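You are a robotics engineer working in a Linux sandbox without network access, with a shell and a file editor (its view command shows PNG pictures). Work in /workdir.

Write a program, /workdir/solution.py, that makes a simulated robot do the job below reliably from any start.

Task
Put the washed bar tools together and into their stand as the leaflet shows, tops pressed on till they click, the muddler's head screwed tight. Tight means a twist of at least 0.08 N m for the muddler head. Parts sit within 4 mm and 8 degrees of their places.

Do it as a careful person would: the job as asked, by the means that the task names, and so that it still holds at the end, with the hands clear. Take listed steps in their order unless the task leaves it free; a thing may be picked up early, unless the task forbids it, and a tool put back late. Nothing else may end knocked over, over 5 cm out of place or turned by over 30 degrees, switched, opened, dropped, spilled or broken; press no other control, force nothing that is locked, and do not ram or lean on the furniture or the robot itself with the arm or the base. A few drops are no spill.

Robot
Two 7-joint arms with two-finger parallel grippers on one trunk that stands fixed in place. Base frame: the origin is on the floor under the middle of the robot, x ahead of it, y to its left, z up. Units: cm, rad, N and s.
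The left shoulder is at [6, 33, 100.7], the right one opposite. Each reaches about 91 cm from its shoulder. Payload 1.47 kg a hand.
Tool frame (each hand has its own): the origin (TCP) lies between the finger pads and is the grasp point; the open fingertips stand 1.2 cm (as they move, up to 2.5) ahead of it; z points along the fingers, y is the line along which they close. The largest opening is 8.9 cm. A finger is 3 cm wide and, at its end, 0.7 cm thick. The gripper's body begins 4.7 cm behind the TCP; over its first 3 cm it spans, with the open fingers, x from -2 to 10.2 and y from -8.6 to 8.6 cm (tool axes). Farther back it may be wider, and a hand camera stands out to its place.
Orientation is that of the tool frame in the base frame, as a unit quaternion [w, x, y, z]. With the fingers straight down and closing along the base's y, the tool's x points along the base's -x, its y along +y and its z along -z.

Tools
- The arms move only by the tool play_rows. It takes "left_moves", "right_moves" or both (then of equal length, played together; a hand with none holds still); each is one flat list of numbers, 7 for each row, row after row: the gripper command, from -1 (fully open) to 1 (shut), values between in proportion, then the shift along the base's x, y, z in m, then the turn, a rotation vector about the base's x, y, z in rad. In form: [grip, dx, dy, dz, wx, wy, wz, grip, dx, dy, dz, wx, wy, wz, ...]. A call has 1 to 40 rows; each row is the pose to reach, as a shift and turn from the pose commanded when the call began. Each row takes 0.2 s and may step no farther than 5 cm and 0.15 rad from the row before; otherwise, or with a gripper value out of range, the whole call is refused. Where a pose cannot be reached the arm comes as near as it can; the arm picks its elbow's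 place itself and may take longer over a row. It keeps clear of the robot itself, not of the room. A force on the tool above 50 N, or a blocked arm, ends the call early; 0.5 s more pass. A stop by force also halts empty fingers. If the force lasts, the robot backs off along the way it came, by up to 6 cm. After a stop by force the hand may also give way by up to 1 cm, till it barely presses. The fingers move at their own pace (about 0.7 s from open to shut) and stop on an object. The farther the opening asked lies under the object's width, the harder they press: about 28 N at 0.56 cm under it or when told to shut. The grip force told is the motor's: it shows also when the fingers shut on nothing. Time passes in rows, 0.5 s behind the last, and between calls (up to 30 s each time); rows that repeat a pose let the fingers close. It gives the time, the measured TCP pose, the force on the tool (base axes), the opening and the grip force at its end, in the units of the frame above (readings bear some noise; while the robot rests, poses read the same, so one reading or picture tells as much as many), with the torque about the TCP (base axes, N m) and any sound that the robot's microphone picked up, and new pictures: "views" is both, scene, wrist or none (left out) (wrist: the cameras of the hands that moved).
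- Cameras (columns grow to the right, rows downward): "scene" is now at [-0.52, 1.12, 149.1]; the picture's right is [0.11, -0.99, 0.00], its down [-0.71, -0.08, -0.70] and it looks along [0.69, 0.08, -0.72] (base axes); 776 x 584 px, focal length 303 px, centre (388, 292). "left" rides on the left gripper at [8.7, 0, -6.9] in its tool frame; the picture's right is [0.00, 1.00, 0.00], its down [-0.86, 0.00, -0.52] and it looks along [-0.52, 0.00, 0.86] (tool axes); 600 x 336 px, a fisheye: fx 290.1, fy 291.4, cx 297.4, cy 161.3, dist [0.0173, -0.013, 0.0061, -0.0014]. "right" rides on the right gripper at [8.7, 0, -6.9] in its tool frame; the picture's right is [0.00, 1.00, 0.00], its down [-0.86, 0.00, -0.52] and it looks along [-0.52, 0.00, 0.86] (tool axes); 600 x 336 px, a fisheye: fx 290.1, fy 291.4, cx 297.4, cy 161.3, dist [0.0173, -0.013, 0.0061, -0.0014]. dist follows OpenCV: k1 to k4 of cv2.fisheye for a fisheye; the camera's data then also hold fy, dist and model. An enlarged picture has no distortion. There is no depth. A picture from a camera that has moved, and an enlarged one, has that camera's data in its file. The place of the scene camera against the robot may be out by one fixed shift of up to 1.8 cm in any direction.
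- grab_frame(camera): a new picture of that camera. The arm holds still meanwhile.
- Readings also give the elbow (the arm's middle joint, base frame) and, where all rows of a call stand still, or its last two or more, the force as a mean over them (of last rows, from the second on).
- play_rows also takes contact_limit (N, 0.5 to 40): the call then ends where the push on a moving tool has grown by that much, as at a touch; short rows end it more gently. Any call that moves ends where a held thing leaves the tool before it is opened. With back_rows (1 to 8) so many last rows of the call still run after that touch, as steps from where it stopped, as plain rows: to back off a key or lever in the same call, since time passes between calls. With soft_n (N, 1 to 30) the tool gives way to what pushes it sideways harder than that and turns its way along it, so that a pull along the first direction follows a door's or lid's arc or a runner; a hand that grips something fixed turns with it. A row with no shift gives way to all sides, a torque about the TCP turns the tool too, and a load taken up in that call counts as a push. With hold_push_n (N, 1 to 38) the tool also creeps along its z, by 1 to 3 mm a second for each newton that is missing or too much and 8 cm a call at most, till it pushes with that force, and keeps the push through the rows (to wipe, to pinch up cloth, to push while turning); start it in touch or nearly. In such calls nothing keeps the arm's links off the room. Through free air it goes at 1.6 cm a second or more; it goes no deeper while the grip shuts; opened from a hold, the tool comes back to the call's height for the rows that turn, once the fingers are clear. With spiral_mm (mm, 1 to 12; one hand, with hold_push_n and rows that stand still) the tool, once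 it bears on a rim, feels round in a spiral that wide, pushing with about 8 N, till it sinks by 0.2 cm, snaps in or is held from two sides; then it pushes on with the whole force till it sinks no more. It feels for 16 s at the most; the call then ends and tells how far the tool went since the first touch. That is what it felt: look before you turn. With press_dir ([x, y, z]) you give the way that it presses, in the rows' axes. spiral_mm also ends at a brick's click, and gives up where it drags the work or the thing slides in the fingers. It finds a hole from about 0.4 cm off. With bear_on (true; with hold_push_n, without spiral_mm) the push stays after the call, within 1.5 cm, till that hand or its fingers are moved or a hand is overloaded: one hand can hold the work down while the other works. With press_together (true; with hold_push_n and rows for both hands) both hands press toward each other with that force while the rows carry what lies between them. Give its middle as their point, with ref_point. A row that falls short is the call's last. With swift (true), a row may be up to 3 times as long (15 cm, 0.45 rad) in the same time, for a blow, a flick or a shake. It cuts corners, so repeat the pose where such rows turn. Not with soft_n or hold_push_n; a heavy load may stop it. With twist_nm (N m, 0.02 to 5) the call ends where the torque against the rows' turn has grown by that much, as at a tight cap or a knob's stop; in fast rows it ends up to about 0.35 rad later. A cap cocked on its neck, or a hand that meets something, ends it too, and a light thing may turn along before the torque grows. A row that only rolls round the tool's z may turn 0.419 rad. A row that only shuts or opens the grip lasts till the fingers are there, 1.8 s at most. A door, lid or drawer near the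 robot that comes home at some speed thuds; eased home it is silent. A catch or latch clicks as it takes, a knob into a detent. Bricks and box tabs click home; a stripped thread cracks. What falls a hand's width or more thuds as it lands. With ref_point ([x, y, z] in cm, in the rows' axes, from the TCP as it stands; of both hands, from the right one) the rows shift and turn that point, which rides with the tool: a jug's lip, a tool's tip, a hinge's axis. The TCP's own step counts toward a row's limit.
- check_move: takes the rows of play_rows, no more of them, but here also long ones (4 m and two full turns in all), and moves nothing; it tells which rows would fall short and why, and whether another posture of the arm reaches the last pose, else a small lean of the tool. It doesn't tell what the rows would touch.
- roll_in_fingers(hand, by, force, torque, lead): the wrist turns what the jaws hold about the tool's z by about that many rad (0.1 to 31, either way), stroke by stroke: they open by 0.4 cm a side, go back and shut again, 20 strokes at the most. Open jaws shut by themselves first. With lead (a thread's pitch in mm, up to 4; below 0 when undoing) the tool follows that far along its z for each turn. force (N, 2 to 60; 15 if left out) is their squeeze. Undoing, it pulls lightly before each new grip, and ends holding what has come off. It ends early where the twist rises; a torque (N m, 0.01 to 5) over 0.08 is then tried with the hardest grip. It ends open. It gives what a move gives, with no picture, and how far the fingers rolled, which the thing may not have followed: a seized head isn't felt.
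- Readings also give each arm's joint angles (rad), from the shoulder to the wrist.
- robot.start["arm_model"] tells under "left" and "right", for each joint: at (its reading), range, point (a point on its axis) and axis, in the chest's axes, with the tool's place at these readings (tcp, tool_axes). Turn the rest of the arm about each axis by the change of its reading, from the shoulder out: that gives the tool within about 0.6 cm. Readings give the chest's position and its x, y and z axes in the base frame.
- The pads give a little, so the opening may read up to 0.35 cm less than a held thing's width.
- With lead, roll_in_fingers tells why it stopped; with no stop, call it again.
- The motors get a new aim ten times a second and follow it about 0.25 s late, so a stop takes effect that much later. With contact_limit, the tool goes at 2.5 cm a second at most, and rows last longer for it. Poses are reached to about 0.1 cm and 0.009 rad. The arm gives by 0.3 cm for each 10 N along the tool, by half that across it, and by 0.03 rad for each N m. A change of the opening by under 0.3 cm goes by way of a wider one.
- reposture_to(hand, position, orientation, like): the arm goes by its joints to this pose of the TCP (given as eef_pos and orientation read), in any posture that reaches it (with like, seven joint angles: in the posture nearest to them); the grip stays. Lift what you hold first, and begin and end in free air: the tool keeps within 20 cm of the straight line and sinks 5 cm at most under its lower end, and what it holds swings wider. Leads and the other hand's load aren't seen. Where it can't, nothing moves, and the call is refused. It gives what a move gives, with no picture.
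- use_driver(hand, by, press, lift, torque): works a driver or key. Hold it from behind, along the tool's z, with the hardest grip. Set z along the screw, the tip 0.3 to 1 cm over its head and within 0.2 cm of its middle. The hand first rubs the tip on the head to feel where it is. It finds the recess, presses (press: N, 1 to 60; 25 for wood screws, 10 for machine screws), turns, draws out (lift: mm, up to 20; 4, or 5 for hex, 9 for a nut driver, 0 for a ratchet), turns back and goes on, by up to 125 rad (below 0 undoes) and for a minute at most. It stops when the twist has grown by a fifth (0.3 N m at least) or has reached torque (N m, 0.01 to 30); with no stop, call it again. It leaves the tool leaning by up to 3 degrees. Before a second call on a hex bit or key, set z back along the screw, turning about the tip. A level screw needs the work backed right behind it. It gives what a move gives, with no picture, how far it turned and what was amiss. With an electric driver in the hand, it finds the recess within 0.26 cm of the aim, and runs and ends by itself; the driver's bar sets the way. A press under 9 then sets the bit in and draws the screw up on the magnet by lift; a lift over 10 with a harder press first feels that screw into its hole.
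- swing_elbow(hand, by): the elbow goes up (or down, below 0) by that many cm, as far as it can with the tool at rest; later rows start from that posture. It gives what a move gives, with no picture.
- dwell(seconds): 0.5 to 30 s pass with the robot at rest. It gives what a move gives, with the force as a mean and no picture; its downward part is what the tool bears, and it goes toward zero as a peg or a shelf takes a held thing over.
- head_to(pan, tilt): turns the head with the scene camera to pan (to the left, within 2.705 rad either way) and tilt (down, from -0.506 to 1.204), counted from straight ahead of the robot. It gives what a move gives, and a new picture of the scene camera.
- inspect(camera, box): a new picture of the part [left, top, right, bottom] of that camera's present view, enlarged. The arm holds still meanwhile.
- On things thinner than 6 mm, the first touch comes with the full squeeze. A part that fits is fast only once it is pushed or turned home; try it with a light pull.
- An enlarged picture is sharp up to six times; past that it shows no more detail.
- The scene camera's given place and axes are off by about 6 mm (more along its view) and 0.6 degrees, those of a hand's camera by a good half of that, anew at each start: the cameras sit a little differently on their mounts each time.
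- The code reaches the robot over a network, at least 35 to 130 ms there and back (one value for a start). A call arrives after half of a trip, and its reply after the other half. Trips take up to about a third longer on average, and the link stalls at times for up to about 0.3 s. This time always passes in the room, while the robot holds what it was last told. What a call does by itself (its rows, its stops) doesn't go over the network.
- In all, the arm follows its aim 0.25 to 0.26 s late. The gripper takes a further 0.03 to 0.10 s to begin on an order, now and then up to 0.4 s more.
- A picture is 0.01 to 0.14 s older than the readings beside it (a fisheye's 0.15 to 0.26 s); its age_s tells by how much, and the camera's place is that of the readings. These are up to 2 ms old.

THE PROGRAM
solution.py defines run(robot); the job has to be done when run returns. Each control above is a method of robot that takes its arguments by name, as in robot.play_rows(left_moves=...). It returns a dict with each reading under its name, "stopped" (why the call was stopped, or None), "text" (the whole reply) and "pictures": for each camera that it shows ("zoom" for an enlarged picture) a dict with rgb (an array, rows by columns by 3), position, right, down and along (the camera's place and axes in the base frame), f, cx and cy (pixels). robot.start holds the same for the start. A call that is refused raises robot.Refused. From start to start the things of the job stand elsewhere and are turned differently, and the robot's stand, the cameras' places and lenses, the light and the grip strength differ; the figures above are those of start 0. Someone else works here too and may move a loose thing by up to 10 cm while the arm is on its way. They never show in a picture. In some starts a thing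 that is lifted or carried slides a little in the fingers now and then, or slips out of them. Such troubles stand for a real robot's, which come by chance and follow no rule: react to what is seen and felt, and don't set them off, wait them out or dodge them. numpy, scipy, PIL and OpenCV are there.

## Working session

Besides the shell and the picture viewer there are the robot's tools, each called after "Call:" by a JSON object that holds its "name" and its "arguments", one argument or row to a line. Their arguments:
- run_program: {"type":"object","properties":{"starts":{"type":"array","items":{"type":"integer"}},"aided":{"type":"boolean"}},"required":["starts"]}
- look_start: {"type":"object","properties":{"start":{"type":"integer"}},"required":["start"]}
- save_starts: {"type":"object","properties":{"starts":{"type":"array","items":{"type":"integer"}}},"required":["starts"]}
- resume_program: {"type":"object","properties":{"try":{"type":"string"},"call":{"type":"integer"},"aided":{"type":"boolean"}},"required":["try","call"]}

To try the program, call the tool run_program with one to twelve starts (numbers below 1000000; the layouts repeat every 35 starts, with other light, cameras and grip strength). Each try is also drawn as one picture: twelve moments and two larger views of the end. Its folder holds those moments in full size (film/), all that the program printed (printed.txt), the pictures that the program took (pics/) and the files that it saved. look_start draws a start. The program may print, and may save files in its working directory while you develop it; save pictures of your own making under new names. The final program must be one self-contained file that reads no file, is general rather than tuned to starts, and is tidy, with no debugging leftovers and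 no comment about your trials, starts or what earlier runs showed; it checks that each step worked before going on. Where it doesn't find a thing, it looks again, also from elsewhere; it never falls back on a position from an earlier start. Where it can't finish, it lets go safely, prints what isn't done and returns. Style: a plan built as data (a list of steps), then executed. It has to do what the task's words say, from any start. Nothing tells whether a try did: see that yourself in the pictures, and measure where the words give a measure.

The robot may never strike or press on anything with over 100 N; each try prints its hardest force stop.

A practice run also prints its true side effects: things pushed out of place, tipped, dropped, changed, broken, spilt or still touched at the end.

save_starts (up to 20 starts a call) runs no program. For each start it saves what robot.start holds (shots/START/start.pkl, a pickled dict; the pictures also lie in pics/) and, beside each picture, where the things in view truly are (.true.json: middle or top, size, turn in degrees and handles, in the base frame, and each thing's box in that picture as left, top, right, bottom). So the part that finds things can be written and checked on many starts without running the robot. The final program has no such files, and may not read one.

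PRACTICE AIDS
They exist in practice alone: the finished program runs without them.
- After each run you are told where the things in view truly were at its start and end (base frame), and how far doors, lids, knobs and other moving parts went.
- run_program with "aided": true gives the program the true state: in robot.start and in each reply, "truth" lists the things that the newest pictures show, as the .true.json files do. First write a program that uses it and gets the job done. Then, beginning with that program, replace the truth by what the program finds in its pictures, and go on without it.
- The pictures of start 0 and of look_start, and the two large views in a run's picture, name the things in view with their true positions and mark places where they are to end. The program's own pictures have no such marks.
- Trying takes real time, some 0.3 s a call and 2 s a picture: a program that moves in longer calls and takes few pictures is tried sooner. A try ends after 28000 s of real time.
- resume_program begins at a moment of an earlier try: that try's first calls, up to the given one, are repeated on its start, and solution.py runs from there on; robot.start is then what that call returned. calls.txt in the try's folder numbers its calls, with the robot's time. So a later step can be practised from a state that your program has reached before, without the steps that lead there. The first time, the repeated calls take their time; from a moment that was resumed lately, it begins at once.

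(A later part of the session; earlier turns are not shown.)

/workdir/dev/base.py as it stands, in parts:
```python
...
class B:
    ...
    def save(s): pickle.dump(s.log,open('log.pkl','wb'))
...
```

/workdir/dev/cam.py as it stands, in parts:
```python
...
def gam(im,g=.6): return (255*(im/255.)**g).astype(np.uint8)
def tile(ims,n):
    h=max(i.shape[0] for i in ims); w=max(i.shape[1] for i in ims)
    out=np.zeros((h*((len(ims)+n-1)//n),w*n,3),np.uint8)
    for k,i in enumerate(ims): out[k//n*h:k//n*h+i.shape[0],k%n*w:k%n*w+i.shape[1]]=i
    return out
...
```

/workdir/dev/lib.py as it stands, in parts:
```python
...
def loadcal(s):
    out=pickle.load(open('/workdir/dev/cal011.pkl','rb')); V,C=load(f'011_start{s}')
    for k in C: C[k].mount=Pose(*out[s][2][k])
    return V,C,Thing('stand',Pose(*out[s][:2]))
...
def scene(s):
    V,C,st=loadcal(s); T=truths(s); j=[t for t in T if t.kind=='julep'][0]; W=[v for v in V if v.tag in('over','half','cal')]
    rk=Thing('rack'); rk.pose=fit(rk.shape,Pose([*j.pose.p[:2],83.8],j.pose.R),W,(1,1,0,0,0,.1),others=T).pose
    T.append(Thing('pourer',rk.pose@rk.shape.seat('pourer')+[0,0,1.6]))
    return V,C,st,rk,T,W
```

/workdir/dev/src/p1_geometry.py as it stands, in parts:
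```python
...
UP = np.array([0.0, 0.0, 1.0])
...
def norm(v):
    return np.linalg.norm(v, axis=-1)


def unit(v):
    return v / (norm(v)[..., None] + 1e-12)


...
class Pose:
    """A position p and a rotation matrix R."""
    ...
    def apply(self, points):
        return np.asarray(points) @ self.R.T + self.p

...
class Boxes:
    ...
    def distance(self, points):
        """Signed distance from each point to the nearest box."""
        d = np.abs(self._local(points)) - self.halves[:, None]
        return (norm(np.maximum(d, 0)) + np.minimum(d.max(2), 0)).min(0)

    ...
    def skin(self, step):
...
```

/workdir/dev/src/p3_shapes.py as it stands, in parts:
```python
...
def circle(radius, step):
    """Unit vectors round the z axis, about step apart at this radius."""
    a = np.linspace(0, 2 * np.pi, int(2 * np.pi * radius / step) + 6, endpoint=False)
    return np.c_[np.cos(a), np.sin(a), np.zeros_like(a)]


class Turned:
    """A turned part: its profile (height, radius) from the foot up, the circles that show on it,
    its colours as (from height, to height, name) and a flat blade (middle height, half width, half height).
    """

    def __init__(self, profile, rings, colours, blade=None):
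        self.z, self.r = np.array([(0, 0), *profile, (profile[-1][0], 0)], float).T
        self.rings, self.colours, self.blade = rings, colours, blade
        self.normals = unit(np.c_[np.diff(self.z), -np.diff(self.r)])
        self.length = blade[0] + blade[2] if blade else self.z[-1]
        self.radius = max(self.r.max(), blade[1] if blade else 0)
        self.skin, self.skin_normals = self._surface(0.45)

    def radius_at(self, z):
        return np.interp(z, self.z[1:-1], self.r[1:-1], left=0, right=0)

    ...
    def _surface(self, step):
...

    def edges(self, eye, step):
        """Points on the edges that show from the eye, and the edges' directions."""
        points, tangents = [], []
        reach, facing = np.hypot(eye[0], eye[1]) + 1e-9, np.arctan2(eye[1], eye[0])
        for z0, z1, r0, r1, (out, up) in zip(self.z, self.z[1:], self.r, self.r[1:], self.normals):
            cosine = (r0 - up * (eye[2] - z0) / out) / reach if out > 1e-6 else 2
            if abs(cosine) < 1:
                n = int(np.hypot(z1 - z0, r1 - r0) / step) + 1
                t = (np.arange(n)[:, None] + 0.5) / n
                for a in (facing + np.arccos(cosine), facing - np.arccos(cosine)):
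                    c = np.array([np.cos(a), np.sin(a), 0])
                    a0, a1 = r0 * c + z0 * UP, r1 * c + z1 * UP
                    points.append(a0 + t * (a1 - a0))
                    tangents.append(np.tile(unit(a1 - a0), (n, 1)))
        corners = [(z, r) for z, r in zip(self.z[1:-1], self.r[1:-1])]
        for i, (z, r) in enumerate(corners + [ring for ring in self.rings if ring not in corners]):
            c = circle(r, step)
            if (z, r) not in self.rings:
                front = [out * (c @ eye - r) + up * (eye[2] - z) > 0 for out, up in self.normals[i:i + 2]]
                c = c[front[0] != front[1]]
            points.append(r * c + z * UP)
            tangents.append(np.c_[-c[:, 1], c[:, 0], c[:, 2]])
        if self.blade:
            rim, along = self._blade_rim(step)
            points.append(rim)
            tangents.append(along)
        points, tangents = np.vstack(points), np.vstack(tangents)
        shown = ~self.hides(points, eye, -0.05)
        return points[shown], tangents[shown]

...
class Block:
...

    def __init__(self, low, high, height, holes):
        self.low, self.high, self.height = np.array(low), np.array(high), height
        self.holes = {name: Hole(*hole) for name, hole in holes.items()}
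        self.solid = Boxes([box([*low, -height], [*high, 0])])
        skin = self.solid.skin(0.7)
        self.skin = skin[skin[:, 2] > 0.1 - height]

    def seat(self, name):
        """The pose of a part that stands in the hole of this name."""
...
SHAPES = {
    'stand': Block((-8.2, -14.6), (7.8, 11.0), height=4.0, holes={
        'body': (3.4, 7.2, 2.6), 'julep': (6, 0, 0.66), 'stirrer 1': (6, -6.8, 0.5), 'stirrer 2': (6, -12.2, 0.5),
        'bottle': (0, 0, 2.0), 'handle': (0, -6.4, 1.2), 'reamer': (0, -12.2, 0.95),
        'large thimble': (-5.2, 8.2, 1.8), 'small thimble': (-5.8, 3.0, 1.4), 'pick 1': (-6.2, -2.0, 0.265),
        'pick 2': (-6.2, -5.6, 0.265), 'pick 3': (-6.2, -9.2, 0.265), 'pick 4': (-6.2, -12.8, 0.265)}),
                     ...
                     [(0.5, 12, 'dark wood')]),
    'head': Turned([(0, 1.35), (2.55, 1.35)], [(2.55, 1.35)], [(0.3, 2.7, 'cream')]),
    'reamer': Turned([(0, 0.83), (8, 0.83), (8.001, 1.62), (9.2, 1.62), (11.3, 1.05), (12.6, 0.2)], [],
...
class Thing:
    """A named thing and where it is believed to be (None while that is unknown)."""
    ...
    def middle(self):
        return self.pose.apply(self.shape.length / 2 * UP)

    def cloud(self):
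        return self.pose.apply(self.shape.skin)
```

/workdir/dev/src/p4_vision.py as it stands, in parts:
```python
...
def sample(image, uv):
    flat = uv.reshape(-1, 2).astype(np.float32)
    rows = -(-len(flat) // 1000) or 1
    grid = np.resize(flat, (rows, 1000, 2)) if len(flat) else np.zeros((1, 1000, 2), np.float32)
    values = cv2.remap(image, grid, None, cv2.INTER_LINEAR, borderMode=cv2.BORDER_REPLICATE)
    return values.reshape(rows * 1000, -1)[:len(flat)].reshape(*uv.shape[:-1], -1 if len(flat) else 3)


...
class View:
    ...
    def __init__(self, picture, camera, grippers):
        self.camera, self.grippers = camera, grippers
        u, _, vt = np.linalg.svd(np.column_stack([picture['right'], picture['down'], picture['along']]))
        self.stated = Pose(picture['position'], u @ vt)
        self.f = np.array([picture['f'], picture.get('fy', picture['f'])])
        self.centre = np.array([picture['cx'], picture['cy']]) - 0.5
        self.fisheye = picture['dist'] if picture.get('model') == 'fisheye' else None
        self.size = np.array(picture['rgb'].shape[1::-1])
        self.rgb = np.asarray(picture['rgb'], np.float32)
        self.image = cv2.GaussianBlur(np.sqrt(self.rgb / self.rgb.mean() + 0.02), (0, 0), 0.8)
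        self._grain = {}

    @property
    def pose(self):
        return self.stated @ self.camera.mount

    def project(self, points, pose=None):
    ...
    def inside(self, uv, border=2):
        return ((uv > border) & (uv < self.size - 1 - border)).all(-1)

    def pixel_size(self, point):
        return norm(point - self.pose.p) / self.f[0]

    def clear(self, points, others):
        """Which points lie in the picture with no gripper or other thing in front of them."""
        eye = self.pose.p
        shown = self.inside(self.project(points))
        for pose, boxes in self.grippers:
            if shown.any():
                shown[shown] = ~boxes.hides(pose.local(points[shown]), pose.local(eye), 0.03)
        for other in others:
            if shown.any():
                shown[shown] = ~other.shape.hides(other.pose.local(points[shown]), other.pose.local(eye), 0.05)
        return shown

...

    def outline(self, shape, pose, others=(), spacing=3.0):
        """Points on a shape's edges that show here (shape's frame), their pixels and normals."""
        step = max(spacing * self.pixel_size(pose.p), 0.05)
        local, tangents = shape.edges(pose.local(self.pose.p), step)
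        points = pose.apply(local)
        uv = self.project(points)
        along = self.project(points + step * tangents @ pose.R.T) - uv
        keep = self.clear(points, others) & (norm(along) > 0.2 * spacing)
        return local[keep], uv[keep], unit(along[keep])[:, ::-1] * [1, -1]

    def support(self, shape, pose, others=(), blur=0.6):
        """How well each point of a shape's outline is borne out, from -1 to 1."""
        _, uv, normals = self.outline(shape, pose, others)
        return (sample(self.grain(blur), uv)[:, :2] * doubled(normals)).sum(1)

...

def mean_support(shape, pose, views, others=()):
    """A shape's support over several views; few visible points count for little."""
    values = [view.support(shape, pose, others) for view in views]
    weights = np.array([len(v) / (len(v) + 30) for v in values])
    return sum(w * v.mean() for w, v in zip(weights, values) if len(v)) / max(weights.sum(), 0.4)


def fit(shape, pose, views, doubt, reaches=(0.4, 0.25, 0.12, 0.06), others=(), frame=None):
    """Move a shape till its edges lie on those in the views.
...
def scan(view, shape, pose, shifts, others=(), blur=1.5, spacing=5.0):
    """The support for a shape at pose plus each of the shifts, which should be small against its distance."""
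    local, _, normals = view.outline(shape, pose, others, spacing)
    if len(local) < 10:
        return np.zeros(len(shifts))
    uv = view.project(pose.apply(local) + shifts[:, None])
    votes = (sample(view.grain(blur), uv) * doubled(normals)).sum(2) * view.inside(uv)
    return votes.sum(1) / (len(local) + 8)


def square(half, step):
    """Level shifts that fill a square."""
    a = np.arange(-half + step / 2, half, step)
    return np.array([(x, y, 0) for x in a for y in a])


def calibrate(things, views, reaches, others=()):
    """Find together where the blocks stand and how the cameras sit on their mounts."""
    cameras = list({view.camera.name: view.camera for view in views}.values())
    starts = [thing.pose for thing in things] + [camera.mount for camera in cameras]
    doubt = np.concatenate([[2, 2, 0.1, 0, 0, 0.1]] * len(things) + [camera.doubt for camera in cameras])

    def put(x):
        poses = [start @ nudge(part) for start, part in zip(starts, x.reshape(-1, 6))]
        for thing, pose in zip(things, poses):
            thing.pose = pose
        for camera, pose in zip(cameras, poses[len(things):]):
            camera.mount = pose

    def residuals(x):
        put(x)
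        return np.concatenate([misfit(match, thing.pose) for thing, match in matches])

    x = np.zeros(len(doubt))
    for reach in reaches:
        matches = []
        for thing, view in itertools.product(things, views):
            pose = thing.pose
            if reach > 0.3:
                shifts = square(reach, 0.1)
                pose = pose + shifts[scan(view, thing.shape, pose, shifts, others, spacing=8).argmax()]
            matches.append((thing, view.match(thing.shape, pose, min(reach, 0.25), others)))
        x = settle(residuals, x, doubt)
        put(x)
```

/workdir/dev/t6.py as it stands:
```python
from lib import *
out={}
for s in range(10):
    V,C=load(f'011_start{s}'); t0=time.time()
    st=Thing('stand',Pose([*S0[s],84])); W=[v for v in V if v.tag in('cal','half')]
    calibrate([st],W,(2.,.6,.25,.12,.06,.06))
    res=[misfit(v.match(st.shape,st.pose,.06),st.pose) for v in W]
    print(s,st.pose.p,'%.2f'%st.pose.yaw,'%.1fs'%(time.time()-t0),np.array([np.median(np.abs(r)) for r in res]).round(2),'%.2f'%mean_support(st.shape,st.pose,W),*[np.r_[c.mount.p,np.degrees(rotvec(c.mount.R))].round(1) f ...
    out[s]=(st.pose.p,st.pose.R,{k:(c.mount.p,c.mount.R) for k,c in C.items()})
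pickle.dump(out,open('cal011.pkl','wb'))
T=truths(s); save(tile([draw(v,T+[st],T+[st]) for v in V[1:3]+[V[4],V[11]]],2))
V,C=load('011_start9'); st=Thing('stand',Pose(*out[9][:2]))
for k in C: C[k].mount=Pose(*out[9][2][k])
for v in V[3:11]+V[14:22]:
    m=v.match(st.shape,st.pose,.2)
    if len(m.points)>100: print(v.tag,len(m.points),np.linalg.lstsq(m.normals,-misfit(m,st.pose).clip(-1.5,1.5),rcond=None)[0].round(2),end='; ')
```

```bash
cd /workdir/dev; python - <<'E'
s=open('src/p3_shapes.py').read()
s=s.replace('''class Turned:
''','''# Bounds on log(red / green), log(blue / green) and log(brightness / the picture's median).
COLOURS = {
    'brass': ((0.1, 0.7), (-2.6, -0.6), (-1.6, 9)), 'yellow': ((0.05, 0.45), (-9, -1.25), (-1, 9)),
    'wood': ((0.28, 0.75), (-1.4, -0.5), (-1.5, 0.5)), 'dark wood': ((0.2, 0.9), (-1.1, -0.12), (-9, -0.25)),
    'red glass': ((0.28, 2.0), (-1.3, 0.0), (-9, 0.3)), 'red': ((0.65, 9), (-0.7, 0.2), (-1.2, 9)),
    'cream': ((-0.05, 0.35), (-0.75, 0.05), (-1, 9)), 'white': ((-0.08, 0.25), (-0.55, 0.1), (-0.6, 9)),
    'steel': ((-0.12, 0.24), (-0.55, 0.12), (-1.3, 9)), 'green': ((-9, 0.05), (-9, -0.45), (-9, 9)),
    'black': ((-0.3, 0.4), (-0.6, 0.3), (-9, -0.8)),
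}


class Turned:
''').replace("[(0.3, 2.7, 'cream')]","[(0.3, 2.7, 'white')]")
s=s.replace('''        self.skin, self.skin_normals = self._surface(0.45)
''','''        self.skin, self.skin_normals = self._surface(0.45 if self.radius < 4 else 0.9)
        self.centre, self.bound = self.length / 2 * UP, np.hypot(self.length / 2, self.radius)
''').replace('''        self.skin = skin[skin[:, 2] > 0.1 - height]
''','''        self.skin = skin[skin[:, 2] > 0.1 - height]
        self.centre, self.bound = self.solid.centres[0], norm(self.solid.halves[0])
''').replace('''    def __init__(self, low, high, height, holes):
''','''    colours = ()

    def __init__(self, low, high, height, holes):
''').replace("self.shape.length / 2 * UP)\n\n    def cloud","self.shape.centre)\n\n    def cloud")
s=s.replace('''    def edges(self, eye, step):
        """Points on the edges that show from the eye, and the edges' directions."""
''','''    def patches(self, eye):
        """For each band of colour, some points on it that face the eye."""
        facing = self.skin[(unit(eye - self.skin) * self.skin_normals).sum(1) > 0.35]
        for low, high, colour in self.colours:
            points = facing[(facing[:, 2] > low) & (facing[:, 2] < high)]
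            yield colour, points[np.linspace(0, len(points) - 1, min(len(points), 24)).astype(int)]

    def edges(self, eye, step):
        """Points on the edges that show from the eye, and the edges' directions."""
''')
s=s.replace('''    def edges(self, eye, step):
        points, tangents = [], []
        for hole''','''    def patches(self, eye):
        return ()

    def edges(self, eye, step):
        points, tangents = [], []
        for hole''').replace("    colours = ()\n\n","")
open('src/p3_shapes.py','w').write(s)

s=open('src/p4_vision.py').read()
s=s.replace('''        self._grain = {}
''','''        self.correction = Pose()
        self._grain, self._tint = {}, {}
''').replace("return self.stated @ self.camera.mount\n","return self.stated @ self.camera.mount @ self.correction\n")
s=s.replace('''        for other in others:
            if shown.any():
                shown[shown]''','''        if not shown.any():
            return shown
        middle = points[shown].mean(0)
        way, spread = unit(middle - eye), norm(points[shown] - middle).max()
        for other in others:
            if shown.any() and norm(np.cross(other.middle - eye, way)) < other.shape.bound + spread:
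                shown[shown]''')
s=s.replace('''    def outline(self''','''    def tint(self, colour):
        """Where the picture has this colour."""
        if colour not in self._tint:
            logs = np.log(cv2.GaussianBlur(self.rgb, (0, 0), 0.8) + 4)
            red, green, blue = logs.transpose(2, 0, 1)
            values = (red - green, blue - green, logs.max(2) - np.log(np.median(self.rgb[::4, ::4]) + 4))
            within = [(value > low) & (value < high) for value, (low, high) in zip(values, COLOURS[colour])]
            self._tint[colour] = np.all(within, 0).astype(np.float32)
        return self._tint[colour]

    def colour_votes(self, shape, pose, others=(), shifts=np.zeros((1, 3))):
        """For each shift of the pose, which of the shape's points in view have the colour they should."""
        votes = [np.zeros((len(shifts), 0))]
        for colour, local in shape.patches(pose.local(self.pose.p)):
            points = pose.apply(local)
            points = points[self.clear(points, others)]
            if len(points):
                votes.append(sample(self.tint(colour), self.project(points + shifts[:, None]))[..., 0])
        return np.hstack(votes)

    def outline(self''')
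s=s.replace('''def mean_support(shape, pose, views, others=()):
    """A shape's support over several views; few visible points count for little."""
    values = [view.support(shape, pose, others) for view in views]
    weights = np.array([len(v) / (len(v) + 30) for v in values])
    return sum(w * v.mean() for w, v in zip(weights, values) if len(v)) / max(weights.sum(), 0.4)
''','''def colour_factor(votes):
    return np.minimum(1, 0.2 + 1.2 * (votes.sum(1) + 2) / (votes.shape[1] + 3))


def likeness(shape, pose, views, others=()):
    """How well the views bear out a shape's edges and colours, up to 1; few points in view count for little."""
    values = [view.support(shape, pose, others) for view in views]
    weights = np.array([len(v) / (len(v) + 30) for v in values])
    edges = sum(w * v.mean() for w, v in zip(weights, values) if len(v)) / max(weights.sum(), 0.5)
    return edges * colour_factor(np.hstack([view.colour_votes(shape, pose, others) for view in views]))[0]
''').replace("mean_support(","likeness(")
s=s.replace('''    return votes.sum(1) / (len(local) + 8)
''','''    return votes.sum(1) / (len(local) + 8) * colour_factor(view.colour_votes(shape, pose, others, shifts))
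''')
s=s.replace('''def calibrate(''','''def proposals(shape, poses, half, views, others, count):
    """The most likely places of a shape, each within half of one of the poses."""
    found = []
    for view in views:
        for pose in poses:
            middle = pose.apply(shape.centre)
            if view.inside(view.project(middle), -20):
                size = view.pixel_size(middle)
                step = max(0.3, 2 * size)
                shifts = square(half, step)
                scores = scan(view, shape, pose, shifts, others, blur=round(min(step / size / 2, 3)), spacing=6)
                found.append((scores.max(), pose + shifts[scores.argmax()]))
    best = []
    for score, pose in sorted(found, key=lambda f: -f[0]):
        if len(best) < count and all(norm(pose.p - b.p) > 0.6 or pose.axis @ b.axis < 0.9 for b in best):
            best.append(pose)
    return best


def calibrate(''')
open('src/p4_vision.py','w').write(s)
E
sed -i 's/mean_support/likeness/' t6.py
cat > t8.py <<'E'
from lib import *
LOOSE=['body','top','cap','bottle','handle','head','reamer','large thimble','small thimble']
for s in range(10):
    V,C,st,rk,T,W=scene(s); H=V[1:3]; t0=time.time()
    known=[st,rk]+[t for t in T if t.kind not in LOOSE]
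    tiles=[st.pose+[x,y,-4] for x in np.arange(-18,21,7) for y in np.arange(-42,43,7)]
    line_=[]
    for k in LOOSE+['red syrup','green syrup']:
        sh=SHAPES[k]; tr=[t for t in T if t.kind==k]
        F=[fit(sh,p,H,(1,1,0,0,0,0),(.3,.15),known) for p in proposals(sh,tiles,3.5,H,known,4)]
        good=[f for f in F if (norm(f.pose.p-tr[0].pose.p)<.6 if tr else f is F[0])]; bad=[f.score for f in F if all(f is not g for g in good)]
        line_.append('%s %s/%.2f'%(k[:5],'%.2f(%.2f)'%(good[0].score,norm(good[0].pose.p-tr[0].pose.p) if tr else 0) if good else '--',max(bad)))
    print(s,'%.0fs'%(time.time()-t0),' '.join(line_))
E
python t8.py
```

```text
0 20s body 0.95(0.20)/0.28 top 0.81(0.11)/0.26 cap 0.97(0.10)/0.38 bottl 0.88(0.18)/0.50 handl 0.84(0.17)/0.46 head --/0.70 reame 0.80(0.15)/0.25 large 0.93(0.06)/0.85 small 0.92(0.12)/0.31 red s 0.75(0.00)/0.24 green 0.72(0.00)/0.51
1 18s body 0.95(0.07)/0.47 top 0.80(0.06)/0.56 cap 0.96(0.08)/0.37 bottl 0.85(0.10)/0.37 handl 0.83(0.10)/0.45 head 0.86(0.07)/0.62 reame 0.88(0.24)/0.22 large 0.93(0.14)/0.52 small 0.93(0.31)/0.47 red s 0.74(0.00)/0.23 green 0.77(0.00)/0.54
2 19s body 0.91(0.23)/0.54 top 0.84(0.14)/0.53 cap 0.97(0.11)/0.41 bottl --/0.33 handl 0.83(0.22)/0.53 head 0.85(0.10)/0.70 reame 0.85(0.21)/0.34 large 0.47(0.11)/0.36 small 0.92(0.25)/0.74 red s 0.73(0.00)/0.63 green 0.73(0.00)/0.35
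3 20s body 0.98(0.21)/0.25 top 0.87(0.14)/0.34 cap 0.95(0.11)/0.52 bottl 0.69(0.16)/0.34 handl 0.82(0.23)/0.53 head 0.87(0.04)/0.68 reame 0.87(0.07)/0.37 large 0.92(0.06)/0.40 small 0.88(0.13)/0.76 red s 0.74(0.00)/0.26 green 0.70(0.00)/0.29
4 19s body 0.86(0.24)/0.32 top 0.84(0.14)/0.46 cap 0.96(0.09)/0.42 bottl 0.82(0.35)/0.24 handl 0.87(0.18)/0.49 head 0.88(0.18)/0.68 reame 0.87(0.08)/0.28 large 0.93(0.15)/0.47 small 0.89(0.12)/0.47 red s 0.78(0.00)/0.24 green 0.73(0.00)/0.52
5 19s body 0.95(0.10)/0.24 top 0.84(0.12)/0.54 cap 0.90(0.28)/0.38 bottl 0.88(0.06)/0.28 handl 0.84(0.06)/0.62 head 0.84(0.05)/0.71 reame 0.86(0.24)/0.60 large 0.94(0.10)/0.43 small 0.93(0.21)/0.65 red s 0.76(0.00)/0.20 green 0.72(0.00)/0.51
6 18s body 0.97(0.11)/0.34 top 0.84(0.08)/0.27 cap 0.97(0.06)/0.38 bottl 0.85(0.12)/0.15 handl 0.84(0.13)/0.50 head 0.87(0.05)/0.64 reame 0.87(0.04)/0.32 large 0.88(0.04)/0.48 small 0.90(0.19)/0.72 red s 0.74(0.00)/0.54 green 0.69(0.00)/0.38
7 18s body 0.96(0.09)/0.25 top 0.84(0.07)/0.77 cap 0.96(0.06)/0.40 bottl 0.84(0.09)/0.26 handl 0.85(0.12)/0.47 head 0.81(0.13)/0.75 reame 0.87(0.08)/0.44 large 0.94(0.16)/0.44 small 0.94(0.11)/0.64 red s 0.78(0.00)/0.56 green 0.73(0.00)/0.49
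8 19s body 0.95(0.13)/0.22 top 0.82(0.11)/0.59 cap 0.97(0.22)/0.15 bottl 0.86(0.12)/0.35 handl 0.77(0.14)/0.13 head 0.81(0.12)/0.68 reame 0.84(0.14)/0.16 large 0.94(0.15)/0.31 small 0.90(0.34)/0.51 red s 0.70(0.00)/0.36 green 0.74(0.00)/0.45
9 20s body 0.96(0.18)/0.55 top 0.82(0.12)/0.63 cap 0.96(0.03)/0.61 bottl 0.82(0.23)/0.32 handl 0.82(0.22)/0.49 head 0.84(0.06)/0.63 reame 0.88(0.15)/0.44 large 0.83(0.09)/0.65 small 0.90(0.13)/0.80 red s 0.76(0.00)/0.69 green 0.75(0.00)/0.40
```

```bash
cd /workdir/dev; cat > t8.py <<'E'
from lib import *
LOOSE=['body','top','cap','bottle','handle','head','reamer','large thimble','small thimble','red syrup','green syrup','carafe','kettle','cup']
def overlap(a,pose,b):
    q=b.pose.local(pose.apply(a.shape.skin))
    if isinstance(b.shape,Block): return (b.shape.solid.distance(q)<-.4).mean()>.03
    return (norm(q[:,:2])<b.shape.radius_at(q[:,2])-.3).mean()>.03 or norm(pose.apply(a.shape.centre)-b.middle)<1.5
for s in range(10):
    V,C,st,rk,T,W=scene(s); H=V[1:3]; R=[v for v in V if v.tag=='raw']; t0=time.time(); A=H+R+V[:1]
    known=[st,rk]+[t for t in T if t.kind not in LOOSE]
    tiles=[st.pose+[x,y,-4] for x in np.arange(-18,21,7) for y in np.arange(-42,43,7)]
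    far=[st.pose+[x,y,-4] for x in np.arange(-10,31,10) for y in np.arange(-55,26,10)]
    miss=[Thing(k) for k in LOOSE]; out=[]
    for rnd in(0,1):
        cand=[]
        for t in miss:
            if rnd==0: P=proposals(t.shape,tiles,3.5,H,known,3) if t.shape.radius<4 else proposals(t.shape,far,5,V[:1],known,2)
            else: P=[p for v in R for p in proposals(t.shape,[q for q in [st.pose+[x,y,-4] for x in np.arange(-20,21,4) for y in np.arange(-42,43,4)] if norm((q.p-v.pose.p)[:2])<15],2,[v],known,1)]
            cand+=[(t,fit(t.shape,p,A,(1,1,0,0,0,0),(.4,.2,.1),known)) for p in P]
        while cand:
            t,f=max(cand,key=lambda c:c[1].score)
            if f.score<.45: break
            t.pose=f.pose; known.append(t); miss.remove(t); tr=[a for a in T if a.kind==t.kind]
            out.append('%s %.2f(%.2f)/%.2f'%(t.kind[:5],f.score,norm(f.pose.p-tr[0].pose.p) if tr else 0,max([c[1].score for c in cand if c[0] is t and norm(c[1].pose.p-f.pose.p)>1]+[0])))
            cand=[(a,g) for a,g in cand if a is not t and not overlap(a,g.pose,t)]
        out.append('| %.0fs'%(time.time()-t0))
    print(s,*out,[t.name for t in miss])
E
python t8.py
```

```text
0 body 0.92(0.11)/0.03 cap 0.83(0.08)/0.04 small 0.82(0.08)/0.22 top 0.81(0.11)/0.15 handl 0.81(0.08)/0.03 bottl 0.81(0.13)/0.03 large 0.79(0.09)/0.12 caraf 0.78(0.00)/0.24 red s 0.76(0.00)/0.01 reame 0.75(0.09)/0.00 cup 0.73(0.00)/0.69 green 0.69(0.00)/0.17 kettl 0.65(0.00)/0.00 | 37s head 0.72(0.08)/0.61 | 43s []
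1 body 0.91(0.07)/0.17 cap 0.89(0.09)/0.45 top 0.84(0.06)/0.16 reame 0.81(0.19)/0.11 small 0.81(0.18)/0.32 bottl 0.81(0.07)/0.16 large 0.81(0.13)/0.21 caraf 0.80(0.00)/0.13 head 0.79(0.07)/0.21 handl 0.77(0.07)/0.17 green 0.75(0.00)/0.28 red s 0.75(0.00)/0.00 kettl 0.71(0.00)/0.00 cup 0.68(0.00)/0.65 | 34s | 34s []
2 cap 0.88(0.13)/0.47 body 0.88(0.14)/0.38 reame 0.83(0.05)/0.07 handl 0.81(0.13)/0.04 top 0.79(0.12)/0.22 small 0.78(0.17)/0.22 large 0.76(0.17)/0.09 head 0.75(0.10)/0.35 red s 0.74(0.00)/0.00 caraf 0.74(0.00)/0.18 cup 0.72(0.00)/0.69 green 0.72(0.00)/0.16 kettl 0.50(0.00)/0.44 | 32s bottl 0.70(0.20)/0.08 | 41s []
3 body 0.91(0.07)/0.30 cap 0.87(0.09)/0.50 reame 0.83(0.06)/0.07 large 0.82(0.12)/0.05 handl 0.79(0.10)/0.12 top 0.77(0.09)/0.21 cup 0.77(0.00)/0.68 small 0.74(0.08)/0.21 head 0.72(0.03)/0.16 caraf 0.70(0.00)/0.00 red s 0.70(0.00)/0.00 green 0.69(0.00)/0.15 bottl 0.69(0.06)/0.10 kettl 0.68(0.00)/0.46 | 29s | 29s []
4 body 0.83(0.15)/0.23 large 0.83(0.14)/0.19 handl 0.82(0.11)/0.13 cap 0.82(0.10)/0.49 head 0.80(0.18)/0.23 reame 0.79(0.08)/0.03 small 0.78(0.20)/0.12 caraf 0.77(0.00)/0.12 top 0.76(0.14)/0.10 cup 0.75(0.00)/0.67 kettl 0.72(0.00)/0.00 red s 0.71(0.00)/0.03 green 0.67(0.00)/0.21 bottl 0.65(0.21)/0.03 | 30s | 30s []
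5 body 0.92(0.08)/0.10 cap 0.84(0.15)/0.51 reame 0.83(0.07)/0.06 large 0.82(0.08)/0.05 top 0.82(0.11)/0.27 small 0.80(0.17)/0.14 handl 0.79(0.05)/0.07 caraf 0.77(0.00)/0.16 red s 0.77(0.00)/0.03 bottl 0.76(0.04)/0.13 cup 0.74(0.00)/0.64 head 0.74(0.06)/0.18 green 0.72(0.00)/0.23 kettl 0.67(0.00)/0.00 | 28s | 28s []
6 body 0.93(0.07)/0.26 handl 0.83(0.05)/0.12 top 0.82(0.05)/0.00 small 0.82(0.09)/0.23 reame 0.82(0.03)/0.05 caraf 0.80(0.00)/0.27 large 0.80(0.04)/0.16 cap 0.79(0.05)/0.06 bottl 0.79(0.11)/0.02 cup 0.77(0.00)/0.70 green 0.68(0.00)/0.14 red s 0.65(0.00)/0.00 head 0.65(0.04)/0.25 kettl 0.46(0.00)/0.45 | 27s | 27s []
7 body 0.91(0.06)/0.07 cap 0.88(0.05)/0.59 handl 0.86(0.06)/0.05 small 0.85(0.10)/0.24 large 0.85(0.08)/0.26 reame 0.83(0.08)/0.00 caraf 0.78(0.00)/0.08 cup 0.77(0.00)/0.65 red s 0.76(0.00)/0.04 bottl 0.76(0.07)/0.07 kettl 0.75(0.00)/0.00 head 0.75(0.14)/0.31 green 0.74(0.00)/0.00 top 0.73(0.06)/0.19 | 28s | 28s []
8 cap 0.88(0.21)/0.20 body 0.83(0.11)/0.05 caraf 0.81(0.00)/0.25 small 0.80(0.22)/0.22 reame 0.80(0.13)/0.00 large 0.80(0.10)/0.22 handl 0.77(0.11)/0.02 red s 0.74(0.00)/0.00 cup 0.74(0.00)/0.68 bottl 0.72(0.10)/0.00 top 0.72(0.11)/0.15 green 0.71(0.00)/0.15 head 0.68(0.10)/0.21 kettl 0.48(0.00)/0.45 | 29s | 29s []
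9 cap 0.87(0.03)/0.54 body 0.84(0.05)/0.00 caraf 0.84(0.00)/0.26 large 0.83(0.06)/0.23 small 0.81(0.12)/0.20 handl 0.80(0.07)/0.14 reame 0.80(0.12)/0.13 cup 0.79(0.00)/0.67 top 0.79(0.06)/0.17 head 0.76(0.04)/0.16 bottl 0.74(0.06)/0.03 green 0.68(0.00)/0.18 red s 0.67(0.00)/0.02 kettl 0.46(0.00)/0.37 | 30s | 30s []
```

```bash
cd /workdir/dev; cat > t7.py <<'E'
from lib import *
ims=[]
V,C,st=loadcal(7)
def wire(v,boxes):
    im=gam(v.rgb.clip(0,255),.7).copy()
    for lo,hi,col in boxes:
        c=np.array(list(itertools.product(*zip(lo,hi))),float)
        for a,b in itertools.combinations(c,2):
            if (a!=b).sum()==1:
                P=st.pose.apply(a+np.linspace(0,1,60)[:,None]*(b-a)); P=P[v.pose.local(P)[:,2]>1]
                for u in v.project(P): cv2.circle(im,(int(u[0]),int(u[1])),0,col,-1)
    return im
B=[((16,-70,-4),(40,-37,22),(0,255,0)),((-22,45,-4),(30,70,4),(255,0,255))]
save(tile([wire(v,B) for v in (V[0],V[2],V[16],V[1],V[3],V[5])],2)[:,:,:][::1])
im=cv2.imread('/tmp/a.png'); cv2.imwrite('/tmp/a.png',im[:1168+340])
E
python t7.py
```

```text
(no output)
```

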